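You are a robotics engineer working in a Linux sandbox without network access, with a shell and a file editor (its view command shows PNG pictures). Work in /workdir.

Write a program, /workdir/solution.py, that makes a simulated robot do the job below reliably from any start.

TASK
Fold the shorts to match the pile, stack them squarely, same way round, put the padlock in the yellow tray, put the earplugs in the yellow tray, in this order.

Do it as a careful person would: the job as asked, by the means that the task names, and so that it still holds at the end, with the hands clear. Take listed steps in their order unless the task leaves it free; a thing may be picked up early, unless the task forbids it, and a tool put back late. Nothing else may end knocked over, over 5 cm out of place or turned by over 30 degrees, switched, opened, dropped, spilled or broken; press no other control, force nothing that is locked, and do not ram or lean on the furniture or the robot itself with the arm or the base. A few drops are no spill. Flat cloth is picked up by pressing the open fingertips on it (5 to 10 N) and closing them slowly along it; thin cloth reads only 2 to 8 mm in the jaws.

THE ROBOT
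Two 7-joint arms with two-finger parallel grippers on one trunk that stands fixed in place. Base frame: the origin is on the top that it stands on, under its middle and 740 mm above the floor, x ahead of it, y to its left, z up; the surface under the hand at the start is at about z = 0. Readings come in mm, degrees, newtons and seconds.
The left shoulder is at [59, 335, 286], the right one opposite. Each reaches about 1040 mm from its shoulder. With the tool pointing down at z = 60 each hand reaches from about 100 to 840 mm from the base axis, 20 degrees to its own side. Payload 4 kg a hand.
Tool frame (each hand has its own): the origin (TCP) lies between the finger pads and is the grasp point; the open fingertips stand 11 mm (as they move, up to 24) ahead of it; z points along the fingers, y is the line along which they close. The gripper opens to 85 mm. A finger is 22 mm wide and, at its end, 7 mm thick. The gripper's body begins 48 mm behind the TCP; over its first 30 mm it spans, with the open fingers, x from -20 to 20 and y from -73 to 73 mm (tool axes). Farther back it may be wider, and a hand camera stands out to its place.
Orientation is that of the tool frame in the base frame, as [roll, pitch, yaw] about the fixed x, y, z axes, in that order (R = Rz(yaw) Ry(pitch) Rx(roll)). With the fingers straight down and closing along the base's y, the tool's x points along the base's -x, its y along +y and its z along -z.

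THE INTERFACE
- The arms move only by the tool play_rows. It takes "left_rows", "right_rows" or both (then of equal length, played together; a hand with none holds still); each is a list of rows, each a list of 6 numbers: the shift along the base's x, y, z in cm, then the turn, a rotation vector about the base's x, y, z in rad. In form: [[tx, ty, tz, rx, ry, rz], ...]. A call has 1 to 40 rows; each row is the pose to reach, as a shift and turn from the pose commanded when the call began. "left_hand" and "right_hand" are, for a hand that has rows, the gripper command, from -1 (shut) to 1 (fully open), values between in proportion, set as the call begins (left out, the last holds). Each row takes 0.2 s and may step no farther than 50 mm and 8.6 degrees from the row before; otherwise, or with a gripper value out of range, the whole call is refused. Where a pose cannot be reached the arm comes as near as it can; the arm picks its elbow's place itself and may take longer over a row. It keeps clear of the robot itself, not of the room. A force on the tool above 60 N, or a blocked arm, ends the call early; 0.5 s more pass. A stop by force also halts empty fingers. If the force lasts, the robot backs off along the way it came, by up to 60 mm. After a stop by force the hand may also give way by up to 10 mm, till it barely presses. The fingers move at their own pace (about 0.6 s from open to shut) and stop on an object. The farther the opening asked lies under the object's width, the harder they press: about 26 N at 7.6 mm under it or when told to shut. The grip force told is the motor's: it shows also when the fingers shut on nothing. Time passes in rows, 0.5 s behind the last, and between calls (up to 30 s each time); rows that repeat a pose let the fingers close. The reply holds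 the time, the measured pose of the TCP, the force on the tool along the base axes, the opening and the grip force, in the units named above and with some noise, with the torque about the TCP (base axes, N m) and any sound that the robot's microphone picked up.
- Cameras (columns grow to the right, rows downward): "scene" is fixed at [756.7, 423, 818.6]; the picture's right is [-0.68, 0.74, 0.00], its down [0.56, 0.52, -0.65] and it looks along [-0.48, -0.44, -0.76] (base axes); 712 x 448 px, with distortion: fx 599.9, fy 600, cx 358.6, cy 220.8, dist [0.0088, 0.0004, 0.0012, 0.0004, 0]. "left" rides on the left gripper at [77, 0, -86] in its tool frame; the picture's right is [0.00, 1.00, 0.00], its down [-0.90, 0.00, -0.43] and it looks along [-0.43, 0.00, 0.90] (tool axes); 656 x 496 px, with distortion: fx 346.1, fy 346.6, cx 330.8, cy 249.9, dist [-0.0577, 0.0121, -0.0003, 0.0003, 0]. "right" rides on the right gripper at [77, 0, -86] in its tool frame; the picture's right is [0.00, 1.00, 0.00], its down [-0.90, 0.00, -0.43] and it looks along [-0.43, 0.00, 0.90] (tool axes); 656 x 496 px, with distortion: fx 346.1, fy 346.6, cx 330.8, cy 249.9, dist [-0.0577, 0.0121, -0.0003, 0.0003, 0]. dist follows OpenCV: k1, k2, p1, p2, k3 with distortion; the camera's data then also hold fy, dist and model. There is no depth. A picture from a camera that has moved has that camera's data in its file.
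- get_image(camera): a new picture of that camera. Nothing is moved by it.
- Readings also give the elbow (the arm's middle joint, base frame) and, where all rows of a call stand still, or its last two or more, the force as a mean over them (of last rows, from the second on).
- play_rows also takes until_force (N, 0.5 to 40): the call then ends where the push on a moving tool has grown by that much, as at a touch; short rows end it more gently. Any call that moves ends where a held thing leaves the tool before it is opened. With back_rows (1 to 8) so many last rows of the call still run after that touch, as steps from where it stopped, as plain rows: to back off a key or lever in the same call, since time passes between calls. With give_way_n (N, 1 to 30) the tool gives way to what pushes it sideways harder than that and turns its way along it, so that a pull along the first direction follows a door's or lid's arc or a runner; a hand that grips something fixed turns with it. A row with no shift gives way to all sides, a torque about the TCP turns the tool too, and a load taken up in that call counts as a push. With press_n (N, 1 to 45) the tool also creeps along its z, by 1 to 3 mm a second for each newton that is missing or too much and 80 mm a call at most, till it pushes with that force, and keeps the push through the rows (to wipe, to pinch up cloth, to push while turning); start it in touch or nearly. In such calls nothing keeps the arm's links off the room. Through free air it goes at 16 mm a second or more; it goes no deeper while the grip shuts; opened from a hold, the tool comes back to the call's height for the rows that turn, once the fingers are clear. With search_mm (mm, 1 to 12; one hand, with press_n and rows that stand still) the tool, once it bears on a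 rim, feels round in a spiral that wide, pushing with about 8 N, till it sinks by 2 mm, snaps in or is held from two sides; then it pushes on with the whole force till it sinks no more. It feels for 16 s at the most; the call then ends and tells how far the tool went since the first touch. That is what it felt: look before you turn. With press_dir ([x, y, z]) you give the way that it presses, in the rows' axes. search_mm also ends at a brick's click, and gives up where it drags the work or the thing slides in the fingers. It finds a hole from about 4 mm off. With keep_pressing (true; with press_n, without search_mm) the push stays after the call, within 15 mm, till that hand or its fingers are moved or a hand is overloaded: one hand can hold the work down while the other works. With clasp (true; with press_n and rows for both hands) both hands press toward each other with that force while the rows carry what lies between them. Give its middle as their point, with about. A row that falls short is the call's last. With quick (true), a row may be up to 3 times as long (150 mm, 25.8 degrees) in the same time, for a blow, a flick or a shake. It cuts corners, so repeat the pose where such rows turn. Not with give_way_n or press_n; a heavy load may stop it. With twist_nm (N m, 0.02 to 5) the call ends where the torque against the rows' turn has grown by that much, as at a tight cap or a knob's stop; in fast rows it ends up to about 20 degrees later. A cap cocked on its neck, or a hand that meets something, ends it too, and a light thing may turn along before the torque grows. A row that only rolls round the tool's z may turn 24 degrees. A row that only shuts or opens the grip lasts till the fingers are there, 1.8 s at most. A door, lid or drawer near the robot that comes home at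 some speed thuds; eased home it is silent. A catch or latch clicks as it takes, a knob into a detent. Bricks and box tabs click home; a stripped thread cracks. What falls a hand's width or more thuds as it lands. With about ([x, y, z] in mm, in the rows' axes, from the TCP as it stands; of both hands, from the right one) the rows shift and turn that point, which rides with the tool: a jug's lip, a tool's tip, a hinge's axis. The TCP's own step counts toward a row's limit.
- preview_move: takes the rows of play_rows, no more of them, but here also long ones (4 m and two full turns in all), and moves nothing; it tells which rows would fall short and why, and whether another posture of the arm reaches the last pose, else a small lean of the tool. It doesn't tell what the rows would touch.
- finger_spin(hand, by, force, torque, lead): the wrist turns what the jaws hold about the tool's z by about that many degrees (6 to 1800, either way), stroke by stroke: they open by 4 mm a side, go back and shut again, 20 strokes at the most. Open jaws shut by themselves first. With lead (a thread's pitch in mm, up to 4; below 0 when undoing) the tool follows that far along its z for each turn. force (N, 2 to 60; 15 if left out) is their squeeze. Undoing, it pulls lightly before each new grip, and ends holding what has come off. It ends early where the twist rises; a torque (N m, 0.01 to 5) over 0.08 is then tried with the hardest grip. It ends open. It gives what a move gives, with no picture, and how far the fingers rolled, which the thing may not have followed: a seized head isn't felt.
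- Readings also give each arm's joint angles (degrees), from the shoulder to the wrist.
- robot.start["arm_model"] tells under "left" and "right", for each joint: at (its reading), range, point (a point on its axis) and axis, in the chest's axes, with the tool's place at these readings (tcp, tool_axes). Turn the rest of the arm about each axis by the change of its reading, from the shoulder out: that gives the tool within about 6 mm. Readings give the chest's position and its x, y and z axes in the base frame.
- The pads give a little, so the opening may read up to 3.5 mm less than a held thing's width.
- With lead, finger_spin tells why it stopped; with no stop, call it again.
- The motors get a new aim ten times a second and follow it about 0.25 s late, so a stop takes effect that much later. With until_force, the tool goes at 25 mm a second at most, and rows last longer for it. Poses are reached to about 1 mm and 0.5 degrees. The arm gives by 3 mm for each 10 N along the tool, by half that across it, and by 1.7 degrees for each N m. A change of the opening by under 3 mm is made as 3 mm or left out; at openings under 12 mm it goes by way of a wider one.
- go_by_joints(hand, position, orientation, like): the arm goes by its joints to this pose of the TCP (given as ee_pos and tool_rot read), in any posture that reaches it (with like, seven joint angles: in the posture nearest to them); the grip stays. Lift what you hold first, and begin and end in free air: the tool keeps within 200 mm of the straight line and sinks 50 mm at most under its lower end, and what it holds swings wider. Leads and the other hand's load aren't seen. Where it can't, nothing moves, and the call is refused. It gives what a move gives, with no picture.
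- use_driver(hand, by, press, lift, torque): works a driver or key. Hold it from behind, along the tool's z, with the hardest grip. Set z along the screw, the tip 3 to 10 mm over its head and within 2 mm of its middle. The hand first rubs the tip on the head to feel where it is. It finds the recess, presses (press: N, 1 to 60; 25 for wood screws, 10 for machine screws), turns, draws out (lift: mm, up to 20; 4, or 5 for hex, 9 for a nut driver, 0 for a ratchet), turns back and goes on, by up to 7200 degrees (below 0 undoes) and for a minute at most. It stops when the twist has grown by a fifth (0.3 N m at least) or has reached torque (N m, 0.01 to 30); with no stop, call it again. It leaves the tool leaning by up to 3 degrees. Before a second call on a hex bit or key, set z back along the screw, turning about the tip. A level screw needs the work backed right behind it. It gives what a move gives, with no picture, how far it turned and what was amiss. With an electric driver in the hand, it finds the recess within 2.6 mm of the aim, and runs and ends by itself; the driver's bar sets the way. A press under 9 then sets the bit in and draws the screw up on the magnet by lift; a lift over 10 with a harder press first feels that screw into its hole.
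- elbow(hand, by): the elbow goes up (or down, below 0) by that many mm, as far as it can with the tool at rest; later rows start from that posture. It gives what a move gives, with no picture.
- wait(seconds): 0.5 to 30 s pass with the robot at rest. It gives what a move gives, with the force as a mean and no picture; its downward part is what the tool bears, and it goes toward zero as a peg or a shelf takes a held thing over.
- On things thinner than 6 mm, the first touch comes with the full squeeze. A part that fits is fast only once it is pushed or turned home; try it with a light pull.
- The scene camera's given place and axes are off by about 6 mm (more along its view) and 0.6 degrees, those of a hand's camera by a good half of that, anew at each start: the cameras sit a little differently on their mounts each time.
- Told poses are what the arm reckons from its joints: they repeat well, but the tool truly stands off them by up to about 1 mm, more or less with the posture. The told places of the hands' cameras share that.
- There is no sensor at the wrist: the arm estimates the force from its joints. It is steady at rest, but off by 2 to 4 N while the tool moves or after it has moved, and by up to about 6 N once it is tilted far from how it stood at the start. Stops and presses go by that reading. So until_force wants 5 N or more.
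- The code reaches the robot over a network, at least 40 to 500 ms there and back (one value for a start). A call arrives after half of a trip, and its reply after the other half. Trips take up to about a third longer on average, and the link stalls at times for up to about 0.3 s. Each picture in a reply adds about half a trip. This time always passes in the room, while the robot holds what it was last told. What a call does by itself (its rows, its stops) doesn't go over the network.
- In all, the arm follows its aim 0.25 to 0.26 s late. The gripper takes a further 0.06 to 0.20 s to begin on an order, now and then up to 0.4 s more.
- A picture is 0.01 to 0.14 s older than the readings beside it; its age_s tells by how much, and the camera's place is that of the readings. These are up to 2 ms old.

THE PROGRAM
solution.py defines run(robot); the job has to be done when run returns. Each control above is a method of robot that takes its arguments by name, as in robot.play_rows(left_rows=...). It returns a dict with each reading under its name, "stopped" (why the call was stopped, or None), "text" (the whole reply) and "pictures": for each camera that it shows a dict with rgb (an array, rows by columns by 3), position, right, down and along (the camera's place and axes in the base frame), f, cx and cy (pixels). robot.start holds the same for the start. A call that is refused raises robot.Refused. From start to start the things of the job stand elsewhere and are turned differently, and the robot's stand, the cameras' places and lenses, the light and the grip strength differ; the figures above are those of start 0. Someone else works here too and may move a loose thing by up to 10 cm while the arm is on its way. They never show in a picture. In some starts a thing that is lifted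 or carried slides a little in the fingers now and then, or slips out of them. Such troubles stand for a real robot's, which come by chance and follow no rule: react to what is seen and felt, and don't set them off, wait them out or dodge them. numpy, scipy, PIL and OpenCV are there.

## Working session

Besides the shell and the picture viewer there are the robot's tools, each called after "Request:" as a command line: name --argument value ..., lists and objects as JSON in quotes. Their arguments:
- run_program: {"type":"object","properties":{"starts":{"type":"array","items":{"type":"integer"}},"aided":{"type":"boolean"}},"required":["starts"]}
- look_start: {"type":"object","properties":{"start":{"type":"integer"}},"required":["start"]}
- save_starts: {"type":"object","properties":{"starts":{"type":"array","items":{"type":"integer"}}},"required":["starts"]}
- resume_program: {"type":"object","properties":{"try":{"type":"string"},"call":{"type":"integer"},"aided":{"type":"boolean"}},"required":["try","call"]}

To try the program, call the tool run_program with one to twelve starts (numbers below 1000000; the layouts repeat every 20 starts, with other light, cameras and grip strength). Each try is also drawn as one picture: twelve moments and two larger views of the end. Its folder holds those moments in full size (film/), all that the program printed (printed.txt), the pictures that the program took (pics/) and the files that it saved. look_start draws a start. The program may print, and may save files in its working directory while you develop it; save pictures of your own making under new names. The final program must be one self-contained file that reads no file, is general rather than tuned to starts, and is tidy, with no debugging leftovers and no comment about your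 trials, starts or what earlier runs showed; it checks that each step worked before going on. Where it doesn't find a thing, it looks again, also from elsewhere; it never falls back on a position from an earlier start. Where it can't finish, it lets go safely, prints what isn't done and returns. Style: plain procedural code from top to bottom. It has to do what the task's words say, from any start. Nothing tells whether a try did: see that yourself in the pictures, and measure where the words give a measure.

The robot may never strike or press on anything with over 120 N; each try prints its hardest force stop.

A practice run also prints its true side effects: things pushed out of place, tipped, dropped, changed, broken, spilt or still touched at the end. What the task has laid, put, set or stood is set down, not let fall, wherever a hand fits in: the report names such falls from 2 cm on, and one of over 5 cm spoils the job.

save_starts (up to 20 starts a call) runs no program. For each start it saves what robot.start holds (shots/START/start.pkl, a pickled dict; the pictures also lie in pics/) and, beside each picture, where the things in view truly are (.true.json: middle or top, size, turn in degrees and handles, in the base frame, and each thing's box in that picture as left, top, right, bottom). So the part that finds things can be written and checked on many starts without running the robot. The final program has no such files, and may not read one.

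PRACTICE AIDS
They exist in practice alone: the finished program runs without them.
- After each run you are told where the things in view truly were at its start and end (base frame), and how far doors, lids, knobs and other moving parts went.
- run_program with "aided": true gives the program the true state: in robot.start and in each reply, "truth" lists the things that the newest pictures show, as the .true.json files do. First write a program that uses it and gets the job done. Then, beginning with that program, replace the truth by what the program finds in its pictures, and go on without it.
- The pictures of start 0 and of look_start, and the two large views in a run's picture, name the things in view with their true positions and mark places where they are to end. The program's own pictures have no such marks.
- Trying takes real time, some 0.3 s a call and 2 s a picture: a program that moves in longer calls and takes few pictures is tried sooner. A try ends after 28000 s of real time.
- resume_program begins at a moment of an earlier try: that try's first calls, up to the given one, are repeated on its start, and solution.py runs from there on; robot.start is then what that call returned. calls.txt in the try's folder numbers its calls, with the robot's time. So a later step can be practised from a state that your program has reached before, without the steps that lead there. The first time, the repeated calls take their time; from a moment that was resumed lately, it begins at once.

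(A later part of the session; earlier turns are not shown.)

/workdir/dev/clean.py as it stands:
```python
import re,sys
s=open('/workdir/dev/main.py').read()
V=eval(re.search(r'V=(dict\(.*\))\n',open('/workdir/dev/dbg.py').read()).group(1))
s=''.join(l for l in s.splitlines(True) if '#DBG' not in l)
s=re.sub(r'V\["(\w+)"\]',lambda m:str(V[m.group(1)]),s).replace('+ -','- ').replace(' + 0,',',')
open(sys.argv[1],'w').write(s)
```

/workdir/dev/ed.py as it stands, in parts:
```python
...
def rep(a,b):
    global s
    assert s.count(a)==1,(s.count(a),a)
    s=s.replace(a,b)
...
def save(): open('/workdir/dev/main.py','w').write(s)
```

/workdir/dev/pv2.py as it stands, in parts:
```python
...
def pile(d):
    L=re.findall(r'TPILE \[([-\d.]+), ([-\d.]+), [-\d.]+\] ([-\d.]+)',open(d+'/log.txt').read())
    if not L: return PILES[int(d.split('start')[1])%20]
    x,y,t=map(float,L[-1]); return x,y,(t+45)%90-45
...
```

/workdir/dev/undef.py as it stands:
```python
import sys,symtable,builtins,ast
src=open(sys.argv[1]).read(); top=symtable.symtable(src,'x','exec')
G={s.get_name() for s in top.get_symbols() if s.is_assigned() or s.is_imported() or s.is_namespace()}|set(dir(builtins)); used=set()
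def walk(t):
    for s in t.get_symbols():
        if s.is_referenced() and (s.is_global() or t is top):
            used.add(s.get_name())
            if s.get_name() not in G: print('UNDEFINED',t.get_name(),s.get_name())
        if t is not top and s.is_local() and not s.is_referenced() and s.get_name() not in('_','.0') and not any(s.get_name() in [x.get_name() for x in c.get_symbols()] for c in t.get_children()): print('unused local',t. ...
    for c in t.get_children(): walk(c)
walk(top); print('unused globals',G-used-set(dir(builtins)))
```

```bash
cd /workdir && python3 dev/clean.py /workdir/solution.py && python3 dev/undef.py solution.py | grep -v "unused local"; wc solution.py; sed -n 1,420p solution.py
```

```text
unused globals {'run'}
  793  4997 37584 solution.py
"""Fold the shorts and stack them on the pile, then put the padlock and the earplugs in the yellow tray.

The shorts are folded right half over left with a hand on each corner. Both hands then pinch
them across the middle, lift them so that they hang double, and lay them down legs first.
The left hand draws them the rest of the way onto the pile.

Lengths are in mm and angles in degrees, in the base frame.
A pose is [x, y, z of the shut fingertips, yaw, lean of the fingers toward +x, lean toward +y].
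A frame is (origin, heading). A garment's frame has a from the waist toward the legs, b to the left.
"""
import cv2
import numpy as np
from scipy.spatial.transform import Rotation

HANDS = ("left", "right")
SHOULDER = {"left": np.array([60, 335, 286]), "right": np.array([60, -335, 286])}
FINGERS_DOWN = Rotation.from_euler("xyz", [180, 0, 180], degrees=True)
TIP = 23                    # shut fingertips ahead of the TCP
CAMERA = [77, 0, -86]       # hand camera in the tool frame
WRIST = 310                 # wrist behind the TCP
WRIST_SPAN = (300, 715)     # distances from shoulder to wrist at which an arm moves well
OPEN = 85
DOWN = [0, 0, -1]

PILE_TOP = 32
LOW = PILE_TOP + 14         # height at which the cross fold is let go
INSET = 38                  # from the lengthwise fold to the right hand's pinch at the cross fold
SLACK = 18                  # how much the hands close in while they carry the shorts
GIVE = 7                    # how far fingertips slide before the cloth follows
TRAY = {"hues": [(38, 75)], "size": (150, 115), "height": 25}
TRAY_FLOOR = 4
THINGS = {"padlock": {"hues": [(-25, 6)], "size": (38, 30), "height": 17},      # its red body
          "earplugs": {"hues": [(8, 36), (8, 75)], "size": (55, 36), "height": 20}}  # orange, yellowish in glare
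SHACKLE = 35                # how far it stands out from the padlock's body
CARRY = 48                  # height at which a thing just clears the tray's rim


# ---------------------------------------------------------------- geometry

def unit(heading):
    return np.array([np.cos(np.radians(heading)), np.sin(np.radians(heading))])


def heading_of(vector):
    return np.degrees(np.arctan2(vector[1], vector[0]))


def wrap(angle, period=360):
    return (angle + period / 2) % period - period / 2


def to_base(frame, a, b):
    origin, heading = frame
    return origin + a * unit(heading) + b * unit(heading + 90)


def to_frame(frame, points):
    origin, heading = frame
    return (points - origin) @ unit(heading), (points - origin) @ unit(heading + 90)


def pose(xy, z, yaw, lean=(0, 0)):
    return np.array([*xy, z, yaw, *lean], float)


def shifted(q, xy=(0, 0), z=0):
    return q + pose(xy, z, 0)


def lean_rotation(lean):
    return Rotation.from_rotvec(np.radians([lean[1], -lean[0], 0]))


def tool_of(q):
    """TCP position and rotation of a pose."""
    rotation = lean_rotation(q[4:]) * Rotation.from_euler("z", q[3], degrees=True) * FINGERS_DOWN
    return q[:3] - rotation.apply([0, 0, TIP]), rotation


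def wrist_of(hand, q):
    """The wrist as seen from the shoulder."""
    position, rotation = tool_of(q)
    return position - rotation.apply([0, 0, WRIST]) - SHOULDER[hand]


def span(hand, q):
    return np.linalg.norm(wrist_of(hand, q))


def reachable(hand, q, toward=None, most=70):
    """The pose with as much more lean, along the given heading, as the arm needs to get there."""
    if toward is None:
        toward = heading_of(q[:2] - SHOULDER[hand][:2])
    more = pose((0, 0), 0, 0, unit(toward)) * (1 if span(hand, q) > WRIST_SPAN[0] else -1)
    for _ in range(most):
        if WRIST_SPAN[0] <= span(hand, q) <= WRIST_SPAN[1]:
            break
        q = q + more
    return q


# ---------------------------------------------------------------- motion

def measured_tool(bot, hand):
    reply = bot["reply"]
    return np.array(reply[hand + "_ee_pos"], float), Rotation.from_euler("xyz", reply[hand + "_tool_rot"], degrees=True)


def where(bot, hand):
    position, rotation = measured_tool(bot, hand)
    along = rotation.apply([0, 0, 1])
    lean = unit(heading_of(along)) * np.degrees(np.arccos(np.clip(-along[2], -1, 1)))
    yaw = (lean_rotation(lean).inv() * rotation * FINGERS_DOWN.inv()).as_euler("zyx", degrees=True)[0]
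    return np.array([*(position + TIP * along), yaw, *lean])


def opening(bot, hand):
    return bot["reply"][hand + "_opening"]


def play(bot, rows, grip, **options):
    """One call of play_rows; grip is an opening in mm. Returns why it stopped, or None."""
    for hand in rows:
        options[hand + "_rows"] = np.array(rows[hand], float).tolist()
        if grip is not None:
            options[hand + "_hand"] = float(np.clip(2 * grip / OPEN - 1, -1, 1))
    bot["reply"] = bot["robot"].play_rows(**options)
    return bot["reply"]["stopped"]


def stay(bot, hands, rows, grip=None, **options):
    return play(bot, {hand: np.zeros((rows, 6)) for hand in hands}, grip, **options)


def last_joint(bot, hand, q, turn):
    """About what the last joint, counted like the yaw, will read at q if the hand turns by so much."""
    swing = heading_of(wrist_of(hand, q)) - heading_of(wrist_of(hand, where(bot, hand)))
    return bot["reply"][hand + "_joint angles"][6] * (-1 if hand == "left" else 1) + turn - swing


def move(bot, ways, step=45, grip=None, **options):
    """Lead each hand in ways through its poses, all in step. Returns why it stopped, or None."""
    ways = {hand: np.array(way, ndmin=2) for hand, way in ways.items()}
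    for hand, way in ways.items():
        way[:, 3] = np.unwrap(way[:, 3], period=360)
        start = where(bot, hand)
        turn = wrap(way[0, 3] - start[3])
        if abs(turn) > 20:
            turn = min(turn, turn - 360, turn + 360, key=lambda by: abs(last_joint(bot, hand, way[0], by)))
        start[3] = way[0, 3] - turn
        ways[hand] = np.vstack([start, way])
    legs = np.abs([np.diff(way, axis=0) for way in ways.values()])
    length = np.linalg.norm(legs[..., :3], axis=2) + TIP * np.radians(np.linalg.norm(legs[..., 4:], axis=2))
    counts = np.ceil(np.maximum(length / step, np.linalg.norm(legs[..., 3:], axis=2) / 6.8).max(axis=0) + 1e-6)
    marks = [(leg, k / count) for leg, count in enumerate(counts) for k in range(1, int(count) + 1)]
    for first in range(0, len(marks), 40):
        rows = {}
        for hand, way in ways.items():
            here, facing = measured_tool(bot, hand)
            tools = [tool_of(way[leg] + part * (way[leg + 1] - way[leg])) for leg, part in marks[first:first + 40]]
            rows[hand] = [[*(position - here) / 10, *(rotation * facing.inv()).as_rotvec()] for position, rotation in tools]
        stopped = play(bot, rows, grip, **options)
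        if stopped:
            return stopped
    return None


def travel(bot, ways, step=45, grip=None):
    """A move that has to run to its end."""
    stopped = move(bot, ways, step, grip)
    if stopped:
        raise RuntimeError("a move was stopped: " + str(stopped))


def take_posture(bot, hand, q):
    """Go to the pose by the joints, with the elbow up and toward the hand. Later moves keep to that posture."""
    position, rotation = tool_of(q)
    bearing, side = heading_of(wrist_of(hand, q)), -1 if hand == "left" else 1
    like = [side * bearing, 30, 0, 90, 0, 60, side * wrap(q[3] - 180 - bearing)]
    try:
        bot["reply"] = bot["robot"].go_by_joints(hand=hand, position=position.tolist(), like=np.array(like).tolist(),
                                                 orientation=rotation.as_euler("xyz", degrees=True).tolist())
    except bot["robot"].Refused:
        travel(bot, {hand: q})


# ---------------------------------------------------------------- pictures

def snap(bot, hand):
    """A picture from the hand's camera, with its place corrected as far as its error is known."""
    bot["reply"] = {**bot["reply"], **bot["robot"].get_image(camera=hand)}
    picture = bot["reply"]["pictures"][hand]
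    error = to_base((0, where(bot, hand)[3] - 180), *bot["camera_error"][hand])
    return {**picture, "position": picture["position"] - np.append(error, 0)}


def calibrate(bot, hand, first, second):
    """Learn how far the camera is off, from where one thing seemed to lie when seen with a yaw of 180 and of 270."""
    error = np.linalg.solve([[1, 1], [-1, 1]], first - second)
    if np.linalg.norm(error) < 20:
        bot["camera_error"][hand] += error


def grid_around(centre, half, step):
    ticks = np.arange(-half, half + step / 2, step)
    return np.dstack(np.meshgrid(centre[0] + ticks, centre[1] + ticks, indexing="ij"))


def top_view(picture, grid, height):
    """A hand camera's colours at the grid's points on a level plane, and which of them it sees clear of the fingers."""
    rays = np.dstack([grid, np.full(grid.shape[:2], height)]) - picture["position"]
    depth = np.maximum(rays @ picture["along"], 1e-3)
    x = np.clip(rays @ picture["right"] / depth, -1.3, 1.3)
    y = np.clip(rays @ picture["down"] / depth, -1.3, 1.3)
    k1, k2, p1, p2, k3 = picture.get("dist", np.zeros(5))
    r2 = x * x + y * y
    scale = 1 + r2 * (k1 + r2 * (k2 + r2 * k3))
    column = (x * scale + 2 * p1 * x * y + p2 * (r2 + 2 * x * x)) * picture["f"] + picture["cx"]
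    row = (y * scale + 2 * p2 * x * y + p1 * (r2 + 2 * y * y)) * picture.get("fy", picture["f"]) + picture["cy"]
    rgb = cv2.GaussianBlur(np.asarray(picture["rgb"], np.float32), (0, 0), 0.8)
    seen = (column > 1) & (column < rgb.shape[1] - 2) & (row > 1) & (y < np.where(np.abs(x) < 0.19, 0.35, 0.09))
    return cv2.remap(rgb, column.astype(np.float32), row.astype(np.float32), cv2.INTER_LINEAR), seen


def disc(radius):
    return cv2.getStructuringElement(cv2.MORPH_ELLIPSE, (2 * radius + 1, 2 * radius + 1))


def blobs(mask, least):
    count, labels, stats, _ = cv2.connectedComponentsWithStats(mask.astype(np.uint8), connectivity=4)
    return [labels == i for i in range(1, count) if stats[i, cv2.CC_STAT_AREA] >= least]


def all_seen(blob, seen):
    return bool(seen[cv2.dilate(blob.astype(np.uint8), disc(3)) > 0].all())


def is_cloth(colours):
    red, blue = colours[..., 0], colours[..., 2]
    return (blue - red) > 0.1 * (blue + red + 30)


def garments(pictures, centre, height):
    """The garments in these pictures: the points of each, and whether it is seen whole."""
    grid = grid_around(centre, 560, 2)
    views = [top_view(picture, grid, height) for picture in pictures]
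    cloth = np.any([is_cloth(colours) & seen for colours, seen in views], axis=0) & (grid[..., 0] > 0)
    seen = np.any([seen for _, seen in views], axis=0)
    cloth = cv2.morphologyEx(cloth.astype(np.uint8), cv2.MORPH_CLOSE, disc(1)) > 0
    # garments that touch are told apart by their broad cores
    depth = cv2.distanceTransform((cloth | ~seen).astype(np.uint8), cv2.DIST_L2, 5)
    cores, distances = np.zeros_like(cloth), []
    for radius in (40, 28, 20, 12):
        for core in blobs(cloth & (depth > radius), 30):
            if not (core & cores).any():
                cores |= core
                distances.append(cv2.distanceTransform((~core).astype(np.uint8), cv2.DIST_L2, 5) - radius)
    found = []
    for distance in distances:
        for blob in blobs(cloth & (distance < 30) & (distance <= np.min(distances, axis=0)), 2000):
            found.append((grid[blob], all_seen(blob, seen)))
    return found


def view_pose(hand, xy, height, yaw, lean):
    """The pose that brings the hand's camera to that height over xy, or as near as the arm reaches."""
    q = pose(xy, height, yaw, lean * unit(yaw + 180))
    position, rotation = tool_of(q)
    offset = q[:3] - position - rotation.apply(CAMERA)
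    q = shifted(q, offset[:2], offset[2])
    for _ in range(150):
        if span(hand, q) <= WRIST_SPAN[1]:
            break
        q = shifted(q, -5 * unit(heading_of(wrist_of(hand, q))))
    return q


def survey(bot, hand, spot, yaw, height):
    """Two pictures that together show a wide stretch of the table round the spot."""
    over = spot + 0.2 * height * unit(yaw + 180)
    over[0] = np.clip(over[0], 400, 600)
    pictures = []
    for lean in (16, -10):
        travel(bot, {hand: view_pose(hand, over, height, yaw, lean)}, grip=OPEN)
        pictures.append(snap(bot, hand))
    return pictures


def find_garment(bot, name, guess, height, yaw, y_range):
    """The points of the largest garment within y_range, looked for till it is seen whole."""
    spot = np.array(guess, float)
    for elsewhere in ([0, 150], [0, -150], [80, 0], [0, 0]):
        found = garments(survey(bot, "left", spot, yaw, 450), spot, height)
        found = [(points, whole) for points, whole in found if y_range[0] < points[:, 1].mean() < y_range[1]]
        if not found:
            spot = np.add(guess, elsewhere)
            continue
        points, whole = max(found, key=lambda garment: len(garment[0]))
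        if whole:
            return points
        spot = (points.min(axis=0) + points.max(axis=0)) / 2
    raise RuntimeError(f"could not get a clear view of the {name}")


def lowest(along, across, stations):
    """The least value of across at each station of along."""
    return np.array([across[np.abs(along - station) < 3].min(initial=1e4) for station in stations])


def measure_flat(points):
    """Frame, length, and half widths at waist and hem of the shorts as they lie open."""
    waist, hem = [np.array([points[np.argmax(points @ [end, side])] for side in (-1, 1)]) for end in (-1, 1)]
    axis = hem.mean(axis=0) - waist.mean(axis=0)
    half = {"waist": np.linalg.norm(waist[1] - waist[0]) / 2, "hem": np.linalg.norm(hem[1] - hem[0]) / 2}
    if half["waist"] > half["hem"] or abs(heading_of(axis)) > 25:
        raise RuntimeError("the shorts do not lie open with their waist toward the robot")
    return (waist.mean(axis=0), heading_of(axis)), np.linalg.norm(axis), half


def measure_folded(points):
    """Frame of a folded garment, with its origin where the lengthwise fold meets the waist; its length and width."""
    heading = wrap(cv2.minAreaRect(points.astype(np.float32))[2], 90)
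    along, across = np.arange(20, 230, 10), np.arange(20, 160, 10)
    for _ in range(3):
        a, b = to_frame((0, heading), points)
        rise = lowest(a - a.min(), b, along)
        heading += np.degrees(np.arctan(np.median(rise[10:] - rise[:-10]) / 100))
    a, b = to_frame((0, heading), points)
    side = np.median(lowest(a - a.min(), b, along))
    waist = np.median(lowest(b - side, a, across))
    end = -np.median(lowest(b - side, -a, across + 50))
    return (to_base((0, heading), waist, side), heading), end - waist, b.max() - side


def edge_near_corner(picture, frame, a, b, end):
    """From close by: the place on the right edge, 20 mm from the corner near a, b. end is 1 at the hem, -1 at the waist."""
    grid = grid_around(to_base(frame, a, b), 70, 1)
    found = blobs(is_cloth(top_view(picture, grid, 5)[0]), 1000)
    if not found:
        return None
    along, across = to_frame(frame, grid[max(found, key=np.sum)])
    station = along[np.argmax(end * along - across)] - 20 * end
    edge = np.array([station, lowest(along, across, [station])[0]])
    return edge if np.linalg.norm(edge - [a, b]) < 30 else None


def table_colour(picture):
    pixels = np.asarray(picture["rgb"], np.float32)[:250:4, ::4].reshape(-1, 3)
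    pale = pixels[pixels.min(axis=1) >= 0.65 * pixels.max(axis=1)]
    return np.median(pale[pale.sum(axis=1) >= np.percentile(pale.sum(axis=1), 60)], axis=0)


def colour_masks(picture, grid, kind):
    """Where the picture shows each of the kind's hues, what it sees at all, and its brightness against the table's."""
    colours, seen = top_view(picture, grid, kind["height"])
    hue, saturation, value = cv2.split(cv2.cvtColor(colours / table_colour(picture), cv2.COLOR_RGB2HSV))
    vivid = (saturation > 0.25) & (value > 0.15) & seen
    if kind is THINGS["earplugs"]:
        # red blurs into orange where it borders on yellow
        red = vivid & (saturation > 0.4) & (np.abs(wrap(hue)) < 6)
        vivid &= cv2.dilate(cv2.erode(red.astype(np.uint8), disc(2)), disc(7)) == 0
    masks = [vivid & (low < wrap(hue)) & (wrap(hue) < high) for low, high in kind["hues"]]
    return [cv2.morphologyEx(mask.astype(np.uint8), cv2.MORPH_CLOSE, disc(2)) for mask in masks], seen, value


def spot_thing(picture, centre, half, kind):
    """The patch of the kind's colour that is nearest to its size, as a dict, or None."""
    grid = grid_around(centre, half, 1)
    masks, seen, value = colour_masks(picture, grid, kind)
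    found = []
    for blob in [blob for mask in masks for blob in blobs(mask, 120)]:
        hull = cv2.convexHull(grid[blob].astype(np.float32))
        middle, size, heading = cv2.minAreaRect(hull)
        fill = cv2.contourArea(hull) / max(size[0] * size[1], 1)
        if size[0] < size[1]:
            size, heading = size[::-1], heading + 90
        found.append({"body": np.array(middle), "frame": (np.array(middle), heading), "size": np.array(size),
                      "whole": all_seen(blob, seen),
                      "misfit": np.abs(np.subtract(size, kind["size"])).max() + 40 * max(0.92 - fill, 0)})
    thing = min(found, key=lambda thing: thing["misfit"], default=None)
    if thing and kind is THINGS["padlock"]:
        # its frame takes in the shackle, a dark stretch between paler flanks, and points along it
        middle, heading = thing["frame"]
        shade = {}
        for turn in (0, 90, 180, 270):
            a, b = to_frame((middle, heading + turn), grid)
            stretch, flanks = [np.where(seen, value, 1)[(a > 21) & (a < 46) & (np.abs(np.abs(b) - off) < 4)] for off in (10, 20)]
            shade[turn] = np.percentile(stretch, 40) / max(np.percentile(flanks, 40), 0.05)
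        turn = min(shade, key=shade.get)
        thing["frame"] = (middle + SHACKLE / 2 * unit(heading + turn), heading + turn)
        thing["size"] = thing["size"][::-1 if turn % 180 else 1] + [SHACKLE, 0]
    return thing


def close_look(bot, kind, spot, height, yaw):
    """Look straight down on the thing near the spot, following it till it is seen whole. None if it is not there."""
    for aside in (0, 0, 40, -40):
        over = spot + 0.22 * height * unit(yaw + 180) + aside * unit(yaw + 90)
        travel(bot, {"right": view_pose("right", over, height, yaw, 0)}, grip=OPEN)
        thing = spot_thing(snap(bot, "right"), spot, 0.8 * height, kind)
        if thing is None:
            return None
        near = np.linalg.norm(thing["body"] - spot) < 0.15 * height
        if near and thing["whole"] and thing["misfit"] < 0.05 * kind["size"][0] + 5:
            break
        spot = thing["body"]
    return thing if thing["whole"] and thing["misfit"] < 30 else None


def find_thing(bot, name, kind, guess=None):
    """Find a coloured thing with the right hand's camera: at the guess if there is one, else all over its side."""
    height = 300 if kind is TRAY else 230
    thing = None if guess is None else close_look(bot, kind, guess, height, 180)
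    for spot in np.array([[460, -200], [460, 100], [460, -360], [300, -100]], float):
        if thing:
            break
        pictures = survey(bot, "right", spot, 180, 400)
        found = [spot_thing(picture, spot, 400, kind) for picture in pictures]
        for rough in sorted(filter(None, found), key=lambda thing: thing["misfit"]):
            thing = thing or close_look(bot, kind, rough["body"], height, 180)
```

```bash
cd /workdir && sed -n 420,800p solution.py
```

```text
            thing = thing or close_look(bot, kind, rough["body"], height, 180)
    if not thing:
        raise RuntimeError(f"could not find the {name}")
    return thing


# ---------------------------------------------------------------- the shorts

def pinch(bot, spots, width, force):
    """Press the open fingertips on the spots and shut them along the cloth. Tells whether both hands hold some."""
    travel(bot, {hand: shifted(q, z=16 - 0.15 * width) for hand, q in spots.items()}, step=30, grip=width)
    stay(bot, HANDS, 6, press_n=force, press_dir=DOWN)
    if stay(bot, HANDS, 2, grip=0, press_n=force, press_dir=DOWN):
        stay(bot, HANDS, 1, grip=0)
    if min(opening(bot, hand) for hand in HANDS) > 1:
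        return True
    stay(bot, HANDS, 1, grip=width)
    travel(bot, {hand: shifted(q, z=100) for hand, q in spots.items()})
    return False


def pinch_right_edge(bot, frame, length, half):
    """The left hand takes the right edge at the hem, the right hand at the waist; one finger stands beside the cloth."""
    width, beside = 66, {"left": 5, "right": 8}
    heading = frame[1]
    edges = {"left": (length - 20, -half["hem"]), "right": (20, -half["waist"])}

    def spot(hand, z):
        a, b = edges[hand]
        q = pose(to_base(frame, a, b - beside[hand] + width / 2), z, heading + 180, 6 * unit(heading + 90))
        return reachable(hand, q, heading)

    travel(bot, {hand: spot(hand, 100) for hand in HANDS}, grip=width)
    for hand, end in (("left", 1), ("right", -1)):
        edges[hand] = edge_near_corner(snap(bot, hand), frame, *edges[hand], end)
        if edges[hand] is None:
            return False
    return pinch(bot, {hand: spot(hand, 0) for hand in HANDS}, width, 8)


def swing_over(bot, frame, length, half):
    """Carry the pinched edge over in an arc, lay it just inside the left edge, and let go."""
    heading = frame[1]
    left = unit(heading + 90)
    starts = {hand: where(bot, hand) for hand in HANDS}
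    ends = {"left": pose(to_base(frame, length - 26, half["hem"] - 34), 14, heading + 180, -25 * left),
            "right": pose(to_base(frame, 16, half["waist"] - 38), 14, heading + 180, -20 * unit(heading))}
    ends["right"] = reachable("right", ends["right"], heading + 90)
    radius = {hand: (ends[hand] - starts[hand])[:2] @ left / 2 for hand in HANDS}
    ways = {hand: [] for hand in HANDS}
    for hand in HANDS:
        starts[hand][3] = heading + 180
        for across in radius["left"] * np.r_[np.linspace(-0.97, 0.9, 26), 0.95, 0.98, 1]:
            across = np.clip(across, -radius[hand], radius[hand])
            part = (across / radius[hand] + 1) / 2
            q = starts[hand] + part * (ends[hand] - starts[hand])
            q[2] = 10 + 4 * part + 0.5 * (radius[hand] - abs(across)) + 0.45 * np.sqrt(radius[hand] ** 2 - across ** 2)
            slack = (15 if hand == "right" else -5) * np.sin(np.pi * part)
            ways[hand].append(shifted(q, slack * unit(heading)))
    travel(bot, ways, step=30)
    stay(bot, HANDS, 1, grip=24)
    travel(bot, {hand: [reachable(hand, shifted(ends[hand], aside * left, up), heading + 90) for aside, up in ((15, 14), (20, 60))]
                 for hand in HANDS}, step=12)


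def fold_lengthwise(bot):
    """Fold the right half over the left. Returns the frame, half width and area that the shorts had."""
    guess = np.array([400, where(bot, "left")[1]])
    found = garments([bot["reply"]["pictures"][hand] for hand in HANDS], guess, 5)
    if found:
        guess[1] = np.vstack([points for points, _ in found])[:, 1].mean()
    clear = view_pose("right", [530, max(guess[1] - 450, SHOULDER["right"][1])], 380, 180, 0)
    take_posture(bot, "right", clear)
    take_posture(bot, "left", view_pose("left", guess + [90, 0], 450, 180, 16))
    for _ in range(3):
        flat = find_garment(bot, "shorts", guess, 5, 180, (-400, 500))
        frame, length, half = measure_flat(flat)
        if pinch_right_edge(bot, frame, length, half):
            break
        travel(bot, {"right": [shifted(where(bot, "right"), z=100), clear]})
        guess = flat.mean(axis=0)
    else:
        raise RuntimeError("could not pinch the edge of the shorts")
    swing_over(bot, frame, length, half)
    travel(bot, {"left": pose(to_base(frame, 320, 200), 260, 180), "right": pose(to_base(frame, 200, -150), 150, 225, (0, 10))},
           grip=OPEN)
    return frame, half["hem"], len(flat)


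def right_bearing(xy):
    """The heading along which the right hand leans to reach far across."""
    return heading_of(xy - SHOULDER["right"][:2]) + 8


def both_hands(frame, z, gap):
    """Poses that hold the cross fold: the right hand at the frame's origin, the left one gap to the left of it."""
    origin, heading = frame
    return {"right": reachable("right", pose(origin, z, heading + 270), right_bearing(origin)),
            "left": reachable("left", pose(to_base(frame, 0, gap), z, heading + 270))}


def carry(bot, stations, gap, step):
    """Lead both hands through stations of (place of the right hand, heading, height)."""
    poses = [both_hands((origin, heading), z, gap) for origin, heading, z in stations]
    travel(bot, {hand: [q[hand] for q in poses] for hand in HANDS}, step=step)


def find_halved(bot, frame, area, yaw):
    """The points of the shorts after the lengthwise fold."""
    points = find_garment(bot, "shorts", to_base(frame, 240, 150), 8, yaw, (-400, frame[0][1] + 300))
    if not 0.45 < len(points) / area < 0.62:
        raise RuntimeError("the lengthwise fold did not come out")
    return points


def find_pile(bot, frame, width):
    """Frame, length and width of the pile, which lies to the left of the shorts and is as wide as half of them."""
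    guess = to_base(frame, 270, 510)
    for _ in range(3):
        points = find_garment(bot, "pile", guess, PILE_TOP - 7, 270, (frame[0][1] + 330, 1300))
        pile = measure_folded(points)
        if abs(pile[2] - width) < 30:
            return pile
        guess = points.mean(axis=0) - [0, 50]
    raise RuntimeError("could not make out the pile")


def pinch_cross_fold(bot, frame, area, fold):
    """Pinch the halved shorts so far from the waist.

    Returns the frame at the right hand, and from there the distances to the left hand and to the middle of the shorts.
    """
    for _ in range(3):
        a, b = to_frame(frame, find_halved(bot, frame, area, 270))
        waist = np.median(lowest(b, a, np.arange(20, 160, 10)))
        edge = lowest(a, b, waist + np.array([25, fold - 45]))
        gap = -lowest(a, -b, [waist + fold - 35])[0] - 45 - edge[1] - INSET
        held = to_base(frame, waist + fold, edge[1] + INSET), frame[1]
        travel(bot, both_hands(held, 100, gap), grip=OPEN)
        if pinch(bot, both_hands(held, 0, gap), OPEN, 10):
            return held, gap, (edge.min() + b.max()) / 2 - edge[1] - INSET
        travel(bot, {"right": pose(to_base(frame, 200, -150), 150, 225, (0, 10))})
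    raise RuntimeError("could not pinch the shorts at the cross fold")


def way_down(landing, heading, fold):
    """The right hand's stations from hanging to landing. They draw the legs out under the fold, a little to the left."""
    ahead, left = unit(heading), unit(heading + 90)
    run_up = min(260, (landing[0] - 190) / ahead[0])
    stations = [(landing - run_up * ahead, heading, fold)]
    for part in np.linspace(0, 1, 11):
        back, aside = run_up + part * (15 - run_up), np.interp(part, [0, 0.3, 1], [0, 35, 0])
        stations.append((landing - back * ahead + aside * left, heading, np.interp(part, [0, 1], [fold - 52, LOW + 4])))
    return stations + [(landing, heading, LOW)]


def lay_on_pile(bot, held, gap, fold, goal):
    """Lift the shorts by the cross fold and lay them down, legs underneath, with the right hand's pinch at the goal frame."""
    heading = goal[1]
    ahead, left = unit(heading), unit(heading + 90)

    # the right arm lays its end down as near to the goal as it reaches
    for short in range(0, 500, 5):
        stations = way_down(goal[0] - short * unit(heading + 45), heading, fold)
        if all(span("right", pose(xy, z, 0, 68 * unit(right_bearing(xy)))) <= WRIST_SPAN[1] for xy, _, z in stations):
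            break
    carry(bot, [(to_base(held, -back, 0), held[1], z) for back, z in ((0, 60), (40, 170), (80, fold))], gap - 3, 25)
    carry(bot, stations[:1], gap - SLACK, 25)
    stay(bot, HANDS, 3)
    carry(bot, stations[1:], gap - SLACK, 20)
    here = where(bot, "right")
    stay(bot, ["right"], 1, grip=44)
    travel(bot, {"right": [shifted(here, 14 * ahead, 10), shifted(here, 14 * ahead - 30 * left, 70)]}, step=15)
    travel(bot, {"right": pose((450, held[0][1] - 140), 250, 225, (0, 10))}, grip=OPEN)

    # the left hand draws them the rest of the way, and a little farther as they trail behind it
    trail = min(short / 100, 1)
    end = reachable("left", pose(to_base(goal, 2 * trail, gap - SLACK + 7 * trail), LOW, heading + 270))
    travel(bot, {"left": end}, step=12)
    stay(bot, ["left"], 1, grip=30)
    travel(bot, {"left": [reachable("left", shifted(end, 35 * ahead, z)) for z in (22, 70)]}, step=15)


def press_cross_fold(bot, pile, length, width):
    """Press the fold flat with the open fingertips."""
    for part in (0.67, 0.22):
        on = reachable("left", pose(to_base(pile, length - 15, part * width), PILE_TOP + 12, pile[1] + 180))
        above = reachable("left", shifted(on, z=70))
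        travel(bot, {"left": [above, on]}, step=35, grip=OPEN)
        stay(bot, ["left"], 6, press_n=12, press_dir=DOWN)
        move(bot, {"left": above}, step=35)


def measure_stack(bot, pile, length, width):
    """In the pile's frame: the waist's right corner, the upper leg's left edge, and the most that sticks out."""
    middle = to_base(pile, length / 2, width / 2)
    pictures = survey(bot, "left", middle, 270, 450)
    found = [points for points, _ in garments(pictures, middle, PILE_TOP + 12)]
    if not found:
        raise RuntimeError("could not see the stack")
    a, b = to_frame(pile, max(found, key=len))
    corner = np.argmin(a + b)
    # where the pile shows beside the leg, it is in the leg's shade
    grid = grid_around(to_base(pile, 85, width - 20), 50, 1)
    colours = top_view(pictures[0], grid, PILE_TOP)[0]
    cloth, green = is_cloth(colours), colours[..., 1]
    lit = cloth & (green > 0.8 * np.median(green[cloth]))
    lit = cv2.morphologyEx(lit.astype(np.uint8), cv2.MORPH_OPEN, disc(3)) > 0
    leg = to_frame(pile, grid[lit])[1].max(initial=0)
    return (a[corner], b[corner]), leg, max(-a.min(), a.max() - length, -b.min(), b.max() - width)


def stroke(bot, pile, spot, heading, way):
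    """Slide the cloth at the spot by so much with the fingertips; spot and heading are in the pile's frame."""
    on = reachable("left", pose(to_base(pile, *spot), PILE_TOP + 12, pile[1] + 270))
    slide = (way + np.sign(way) * GIVE) * unit(pile[1] + heading)
    travel(bot, {"left": [reachable("left", shifted(on, z=60)), on]}, step=35, grip=20)
    stay(bot, ["left"], 6, press_n=7, press_dir=DOWN)
    move(bot, {"left": shifted(where(bot, "left"), slide)}, step=5, press_n=7, press_dir=DOWN)
    travel(bot, {"left": reachable("left", shifted(where(bot, "left"), z=60))}, step=20)


def square_up(bot, pile, length, width):
    """Look at the stack, and stroke the upper leg and the waist into line with the pile where they are off."""
    (a, b), leg, overhang = measure_stack(bot, pile, length, width)
    for _ in range(4):
        if max(overhang, width - leg) > 55:
            break
        if not width - 5 < leg < width + 14:
            stroke(bot, pile, (95, leg - 28), 90, np.clip(leg, width + 1, width + 8) - leg)
        elif b / 2 - a > 12:
            stroke(bot, pile, (length - 75, 30), 0, min(0.8 * (b / 2 - a), 22))
        else:
            break
        (a, b), leg, overhang = measure_stack(bot, pile, length, width)
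    if max(overhang, width - leg) > 30:
        raise RuntimeError("the shorts do not lie squarely on the pile")


def fold_and_stack(bot, frame, half_width, area):
    """Fold the halved shorts to the pile's length and lay them squarely on it."""
    calibrate(bot, "left", *[find_halved(bot, frame, area, yaw).mean(axis=0) for yaw in (180, 270)])
    pile, length, width = find_pile(bot, frame, half_width)
    fold = length - 5
    held, gap, middle = pinch_cross_fold(bot, frame, area, fold)
    lay_on_pile(bot, held, gap, fold, (to_base(pile, length - 36, width / 2 - middle + SLACK), pile[1]))
    press_cross_fold(bot, pile, length, width)
    square_up(bot, pile, length, width)


# ---------------------------------------------------------------- the small things

def yaw_near(heading):
    """Of the two yaws that are alike for a grip, the one that leaves the camera on the side away from the robot."""
    return 190 + wrap(heading - 190, 180)


def outside(tray, points):
    """How far the points lie outside the tray's rim."""
    a, b = to_frame(tray["frame"], points)
    return np.maximum(np.abs(a) - TRAY["size"][0] / 2, np.abs(b) - TRAY["size"][1] / 2)


def choose_grip(thing, tray, blocked):
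    """Pose and width of a grip across the thing, or along it if the fingers have no room for that."""
    middle, heading = thing["frame"]
    across = pose(thing["body"], 3, yaw_near(heading)), thing["size"][1]
    along = pose(middle, 3, yaw_near(heading + 90)), thing["size"][0]
    room = []
    for q, width in (across, along):
        fingers = np.array([to_base((q[:2], q[3]), a, b * (width / 2 + 16)) for a in (-11, 11) for b in (-1, 1)])
        room.append(np.abs(outside(tray, fingers)).min())
    return along if (room[0] < min(3, room[1])) != blocked else across


def let_go(bot, width):
    stay(bot, ["right"], 1, grip=width)
    here = where(bot, "right")
    travel(bot, {"right": shifted(here, z=110 - here[2])}, step=25)


def tray_is_at(picture, tray):
    """Whether the yellow in this picture still matches the tray's known place."""
    grid = grid_around(tray["frame"][0], 200, 1)
    masks, seen, _ = colour_masks(picture, grid, TRAY)
    yellow = max(blobs(masks[0], 500), key=np.sum, default=np.zeros_like(seen))
    beyond = outside(tray, grid)
    return yellow.sum() > 0.25 * (seen & (beyond < 0)).sum() and (yellow & (beyond > 10)).sum() < 0.03 * yellow.sum()


def take_to_tray(bot, thing, grasp, tray, side):
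    """Carry the gripped thing just over the rim and set it down across one half of the tray."""
    heading = thing["frame"][1]
    long_way = 45 + wrap(tray["frame"][1] - 45, 180)
    yaw = yaw_near(grasp[3] + long_way + 90 - heading)
    slot = tray["frame"][0] + 28 * side * unit(long_way), heading + yaw - grasp[3]
    place = pose(to_base(slot, *to_frame(thing["frame"], grasp[:2])), TRAY_FLOOR + grasp[2], yaw)
    if move(bot, {"right": shifted(grasp, z=CARRY - grasp[2])}, step=15):
        return
    if move(bot, {"right": shifted(place, z=CARRY - place[2])}, step=25):
        return
    if not tray_is_at(snap(bot, "right"), tray):
        # it goes back to where it lay, so that the tray can be looked for
        place = grasp
        if move(bot, {"right": shifted(grasp, z=CARRY - grasp[2])}, step=25):
            return
    move(bot, {"right": place}, step=8, until_force=8)


def find_tray(bot):
    """The tray's place. A second look at it, with the hand turned, calibrates the camera."""
    first = find_thing(bot, "tray", TRAY)
    second = close_look(bot, TRAY, first["body"], 300, 270)
    if second:
        calibrate(bot, "right", first["body"], second["body"])
    return first["body"]


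def put_in_tray(bot, name, tray_spot, side):
    """Put the thing in the tray's half away from the robot or to its left (side 1), or in the other half (side -1)."""
    kind = THINGS[name]
    guess, blocked = None, False
    for _ in range(8):
        tray = find_thing(bot, "tray", TRAY, tray_spot)
        thing = find_thing(bot, name, kind, guess)
        tray_spot, guess = tray["body"], thing["body"]
        if outside(tray, thing["body"]) < -14:
            return
        grasp, width = choose_grip(thing, tray, blocked)
        travel(bot, {"right": [shifted(grasp, z=100), shifted(grasp, z=45)]}, grip=min(width + 18, OPEN))
        again = spot_thing(snap(bot, "right"), guess, 100, kind)
        if again is None or np.linalg.norm(again["body"] - guess) > 15:
            continue
        if move(bot, {"right": grasp}, step=10, until_force=8):
            blocked = not blocked
            let_go(bot, None)
            continue
        stay(bot, ["right"], 1, grip=0)
        if abs(opening(bot, "right") - width) < 10:
            take_to_tray(bot, thing, grasp, tray, side)
            guess = where(bot, "right")[:2]
        let_go(bot, min(width + 12, OPEN))
    raise RuntimeError(f"could not get the {name} into the tray")


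# ---------------------------------------------------------------- the job

def stand_down(bot):
    """Set down whatever the hands hold, let go and lift them clear."""
    poses = {hand: where(bot, hand) for hand in HANDS}
    holding = [hand for hand in HANDS if opening(bot, hand) > 1 and bot["reply"][hand + "_gripper_force"] > 8]
    if holding:
        move(bot, {hand: shifted(poses[hand], z=8 - poses[hand][2]) for hand in holding}, step=15, until_force=8)
        for hand in holding:
            stay(bot, [hand], 1, grip=min(opening(bot, hand) + 20, OPEN))
    for hand in HANDS:
        here = where(bot, hand)
        move(bot, {hand: reachable(hand, shifted(here, z=max(180 - here[2], 0)))}, step=25)


def run(robot):
    bot = {"robot": robot, "reply": robot.start, "camera_error": {hand: np.zeros(2) for hand in HANDS}}
    to_do = ["fold the shorts and stack them", "put the padlock in the tray", "put the earplugs in the tray"]
    try:
        fold_and_stack(bot, *fold_lengthwise(bot))
        to_do.pop(0)
        tray_spot = find_tray(bot)
        put_in_tray(bot, "padlock", tray_spot, 1)
        to_do.pop(0)
        put_in_tray(bot, "earplugs", tray_spot, -1)
        print("Done.")
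    except (RuntimeError, robot.Refused) as trouble:
        print(f"Stopped: {trouble}. Not done: {'; '.join(to_do)}.")
    stand_down(bot)
```

```bash
cd /workdir && cat dev/dbg.py; grep -n '#DBG' dev/main.py | cut -c1-200; cat dev/ed.py dev/ev.py dev/pv.py dev/sq.py
```

```text
# ======== development only
import time
V=dict(ha=26,hb=34,wa=16,wb=38,fa=-5,ga=36,gb=0,sk=35,tu=2,tv=7,tc=52)
S={}
PADS=np.array( [[598, -195], [513, -129], [536, -213], [544, -240], [522, -288], [594, -205], [532, -194], [563, -235], [612, -283], [591, -268], [580, -224], [555, -269], [554, -108], [520, -165], [514, -76], [510, -99], [524, -200], [524, -198], [546, -60], [513, -200]] )
def log(*a):
    with open('log.txt','a') as f: print(*a,file=f)
KNOWN=('t:','left_','right_','chest','left joints','right joints')
def note(bot,hands):
    import sys
    r=bot['reply']; S['n']+=1
    f=sys._getframe(2); names=[]
    while f and f.f_code.co_name!='run': names.append(f.f_code.co_name); f=f.f_back
    tag=[n for n in names if n not in('travel','move','stay')][:1]
    s=' | '.join(f"{h[0]} {np.round(where(bot,h)[:3],1).tolist()} {np.round(where(bot,h)[3:]).astype(int).tolist()} F{r[h+'_force']} o{r[h+'_opening']} g{r[h+'_gripper_force']} j{[int(round(a)) for a in r[h+'_joint angles']]} e{[int(a) for a in r[h+'_elbow']]}" for h in hands).replace(', ',',')
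    log(f"#{S['n']} t{r['t']}",*tag,s,*[l for l in r['text'].split('\n') if not l.startswith(KNOWN)])
def truth(bot,name): return [t for t in bot['reply'].get('truth',[]) if name in t['name']]
def short(v): return str(np.round(v).astype(int).tolist()).replace(' ','')
def note_picture(bot,cam):
    S['n']+=1; log(f"#{S['n']} pic {cam} {S.pop('tag','')}")
    for t in truth(bot,'work shorts'):
        line=' '.join(short(t[k]) for k in('centre','own_corners','top_z','neck'))
        if line!=S.get('line'): log('   TRUTH',line)
        S['line']=line
    for t in truth(bot,'folded'):
        if t['centre'][2]>16 and S.get('pile')!=(t['centre'],t['yaw']): S['pile']=(t['centre'],t['yaw']); log('   TPILE',t['centre'],t['yaw'])
    for n in ('padlock','earplugs','yellow tray'):
        for t in truth(bot,n):
            if 'centre' in t and S.get(n)!=(t['centre'],t['yaw'],t['tilt']): S[n]=(t['centre'],t['yaw'],t['tilt']); log('   TOBJ',n,*S[n])
def peek(bot,tag,*cams):
    if tag in V.get('peek',''):
        for c in cams+('left',)+(('right',) if tag in V.get('peekr','') else ()): S['tag']=tag; snap(bot,c)
def judge(bot):
    for t in truth(bot,'work shorts'):
        if 'pile' in S:
            f=(np.array(S['pile'][0][:2]),wrap(S['pile'][1],90))
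            log('JUDGE',*[short([*to_frame(f,np.array(p[:2])),p[2]]) for p in t['own_corners']+[t['neck'],t['centre']]],'top',t['top_z'],'corners',*[short(to_frame(f,np.array(p[:2]))) for p in t['corners']])
def begin(bot):
    import resource; resource.setrlimit(resource.RLIMIT_CPU,(900,900))
    S['n']=0; open('log.txt','w').close()
    t=truth(bot,'padlock'); lay=int(np.argmin(np.linalg.norm(PADS-t[0]['centre'][:2],axis=1))) if t else -1
    V.update(variant(lay)); log('VAR',lay,variant(lay)); note_picture(bot,'start'); S['n']=0
128:    note(bot, list(rows))  #DBG
184:        note(bot, [hand])  #DBG
186:        log("REFUSED", hand)  #DBG
195:    note_picture(bot, hand)  #DBG
204:    log("CALIB", hand, error.round(1))  #DBG
439:    peek(bot, "closed")  #DBG
463:        log("EDGE", hand, to_base(frame, *edges[hand]).round(1))  #DBG
487:    peek(bot, "laid")  #DBG
505:        log("FLAT", frame[0].round(1), round(frame[1], 1), round(length), {k: round(v) for k, v in half.items()}, len(flat) * 4)  #DBG
550:        log("PILE", pile[0][0].round(1), *np.round([pile[0][1], *pile[1:]], 1), len(points) * 4)  #DBG
567:        log("HALF", to_base(frame, waist, edge[0]).round(1), round(frame[1], 1), round(len(a) / area, 3), edge.round(), round(gap + INSET), (b.max() - edge.min()).round())  #DBG
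597:    log("DRAG", short, round(np.linalg.norm(stations[0][0] - stations[-1][0])))  #DBG
599:    peek(bot, "hang")  #DBG
602:    peek(bot, "over")  #DBG
604:    peek(bot, "lay")  #DBG
609:    peek(bot, "rfree")  #DBG
615:    peek(bot, "drag")  #DBG
646:    log("STACK", *np.round([a.min(), a.max() - length, b.min(), b.max() - width]), "corner", np.round([a[corner], b[corner]]), "leg", round(leg - width))  #DBG
647:    judge(bot)  #DBG
655:    log("STROKE", np.round(spot), heading, round(way))  #DBG
712:    log("ROOM", np.round(room), blocked)  #DBG
728:    log("TRAYAT", (yellow.sum() / max((seen & (beyond < 0)).sum(), 1)).round(2), ((yellow & (beyond > 10)).sum() / max(yellow.sum(), 1)).round(3))  #DBG
768:        log("THING", name, guess.round(1), round(thing["frame"][1]), thing["size"].round(), round(thing["misfit"]), "TRAY", tray_spot.round(1), round(tray["frame"][1]), tray["size"].round())  #DBG
774:        log("AGAIN", again and (again["body"] - guess).round(1), again and again["size"].round())  #DBG
806:    begin(bot)  #DBG
810:        if V.get("clothonly"): return  #DBG
s=open('/workdir/dev/main.py').read()
def rep(a,b):
    global s
    assert s.count(a)==1,(s.count(a),a)
    s=s.replace(a,b)
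def between(a,b,new):
    global s
    i=s.index(a); j=s.index(b,i) if b else len(s)
    s=s[:i]+new+s[j:]
def save(): open('/workdir/dev/main.py','w').write(s)
# usage: lines "start px py pyaw  hemR hemL lowW topW neck (x y each)"
import sys,numpy as np
for l in sys.stdin:
    v=[float(x) for x in l.replace(',',' ').split()]
    if not v: continue
    s,px,py,h=v[:4]; t=np.radians((h+45)%90-45); P=np.array(v[4:]).reshape(-1,2)-[px,py]
    Q=np.c_[P@[np.cos(t),np.sin(t)],P@[-np.sin(t),np.cos(t)]].round().astype(int)
    print(int(s),' '.join(str(q.tolist()).replace(' ','') for q in Q),' waist out',-139-Q[2:,0].min(),' right out',-158-Q[4,1],' left out',Q[:2,1].max()-158,' width',Q[:2,1].max()-Q[4,1])
import sys,glob,cv2,numpy as np
sys.path.insert(0,'/workdir/dev')
from util import *; from sheet import sheet
PILES={0:(441,783,0),1:(428,823,18),2:(421,806,2),3:(393,731,-21),4:(463,675,1),5:(471,753,2),6:(351,728,-12),7:(339,823,17),8:(387,636,-2),9:(376,732,-16),10:(452,695,0),11:(439,716,18),12:(387,784,3),13:(361,693,8),14:(397,779,7),15:(431,793,4),16:(391,809,8),17:(437,727,20),18:(383,833,12),19:(392,800,5)}
def pileview(c,pile,z=42,s=1.3,R=(220,240),lines=True):
    cx,cy,th=pile; t=np.radians(th); U=np.array([np.cos(t),np.sin(t)]); V=np.array([-U[1],U[0]])
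    vv,uu=np.meshgrid(np.arange(R[1],-R[1],-1/s),np.arange(-R[0],R[0],1/s),indexing='ij')
    Pp=np.dstack([cx+uu*U[0]+vv*V[0],cy+uu*U[1]+vv*V[1],np.full_like(uu,z)])
    u,v=project(c,Pp)
    im=cv2.remap(c['rgb'],u.astype('f4'),v.astype('f4'),cv2.INTER_CUBIC)[:,:,::-1].copy()
    im=(255*(im/255.)**.75).astype('u1')
    f=lambda u,v:(int(round((u+R[0])*s)),int(round((R[1]-v)*s)))
    if lines:
        cv2.rectangle(im,f(-139,158.5),f(139,-158.5),(0,255,0),1)
        cv2.rectangle(im,f(-139-15,158.5+15),f(139+15,-158.5-15),(0,0,255),1)
    return im
if __name__=='__main__':
    ims=[];lab=[]
    for d in sorted(glob.glob(f'/workdir/runs/{sys.argv[1]}*')):
        s=int(d.split('start')[1]); f=sorted(glob.glob(d+'/pics/*_left.png'))[-1]
        ims.append(pileview(load(f),PILES[s%20])); lab.append(str(s))
    sheet(ims,'/workdir/dev/s.jpg',3,labels=lab)
# strokes and their effect; sheet of first and last stack views
import sys,re,json; sys.path.insert(0,'/workdir/dev')
from pv import *
ims=[];lab=[]
for d in sorted(glob.glob(f'/workdir/runs/{sys.argv[1]}_*'),key=lambda d:int(d.split('start')[1])):
    s=int(d.split('start')[1]); print(s,open(d+'/printed.txt').read().strip()[:150]); n=0; idx=[]; p=PILES[s%20]; line=''
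    fs=sorted(glob.glob(d+'/pics/*_left.png'))[1:]
    for l in open(d+'/log.txt'):
        if re.match(r'#\d+ pic left',l): n+=1
        if 'TPILE' in l:
            m=re.findall(r'-?[\d.]+',l); p=(float(m[0]),float(m[1]),(float(m[3])+45)%90-45)
        if l.startswith('STACK'): idx.append(n-2); line='   '+re.sub(r'\.0?(?=[ \]])','',l.strip()[6:])
        if l.startswith('JUDGE'):
            P=[json.loads(x) for x in re.findall(r'\[[^\]]*\]',l)]; C=np.array(P[6:])
            print(line,'| hem',P[0][1],P[1][1],'waist',P[2][:2],P[3][:2],'neck',P[4][:2],'W',max(P[0][1],P[1][1],C[:,1].max())-min(C[:,1].min(),P[4][1]),'fold',C[:,0].max(),'top',re.search(r'top (\d+)',l).group(1)); line=''
        if l.startswith('STROKE'): print('      ',re.sub(r'\.(?=[ \]])','',l.strip()))
    if line: print(line)
    if idx: ims.append(pileview(load(fs[idx[-1]]),p,s=1.0,R=(190,195))); lab.append(str(s))
sheet(ims,'/workdir/dev/s.jpg',4,labels=lab)
```

```bash
cd /workdir && cp dev/main.py dev/main_027.py && cat > /tmp/e.py <<'EOF'
exec(open('/workdir/dev/ed.py').read())
rep('''The left hand draws them the rest of the way onto the pile.
''','''The left hand draws them the rest of the way onto the pile, presses the fold flat,
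and strokes them into line where its camera shows them off the pile's edges.
''')
save()
EOF
python3 /tmp/e.py; python3 dev/clean.py /tmp/c.py; awk 'length>120{print FILENAME":"NR": "length": "$0}' /tmp/c.py
```

```text
/tmp/c.py:162: 124:             rows[hand] = [[*(position - here) / 10, *(rotation * facing.inv()).as_rotvec()] for position, rotation in tools]
/tmp/c.py:337: 124:     """From close by: the place on the right edge, 20 mm from the corner near a, b. end is 1 at the hem, -1 at the waist."""
/tmp/c.py:388: 129:             stretch, flanks = [np.where(seen, value, 1)[(a > 21) & (a < 46) & (np.abs(np.abs(b) - off) < 4)] for off in (10, 20)]
/tmp/c.py:443: 121:     """The left hand takes the right edge at the hem, the right hand at the waist; one finger stands beside the cloth."""
/tmp/c.py:482: 131:     travel(bot, {hand: [reachable(hand, shifted(ends[hand], aside * left, up), heading + 90) for aside, up in ((15, 14), (20, 60))]
/tmp/c.py:505: 128:     travel(bot, {"left": pose(to_base(frame, 320, 200), 260, 180), "right": pose(to_base(frame, 200, -150), 150, 225, (0, 10))},
/tmp/c.py:567: 121:     """The right hand's stations from hanging to landing. They draw the legs out under the fold, a little to the left."""
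/tmp/c.py:578: 126:     """Lift the shorts by the cross fold and lay them down, legs underneath, with the right hand's pinch at the goal frame."""
```

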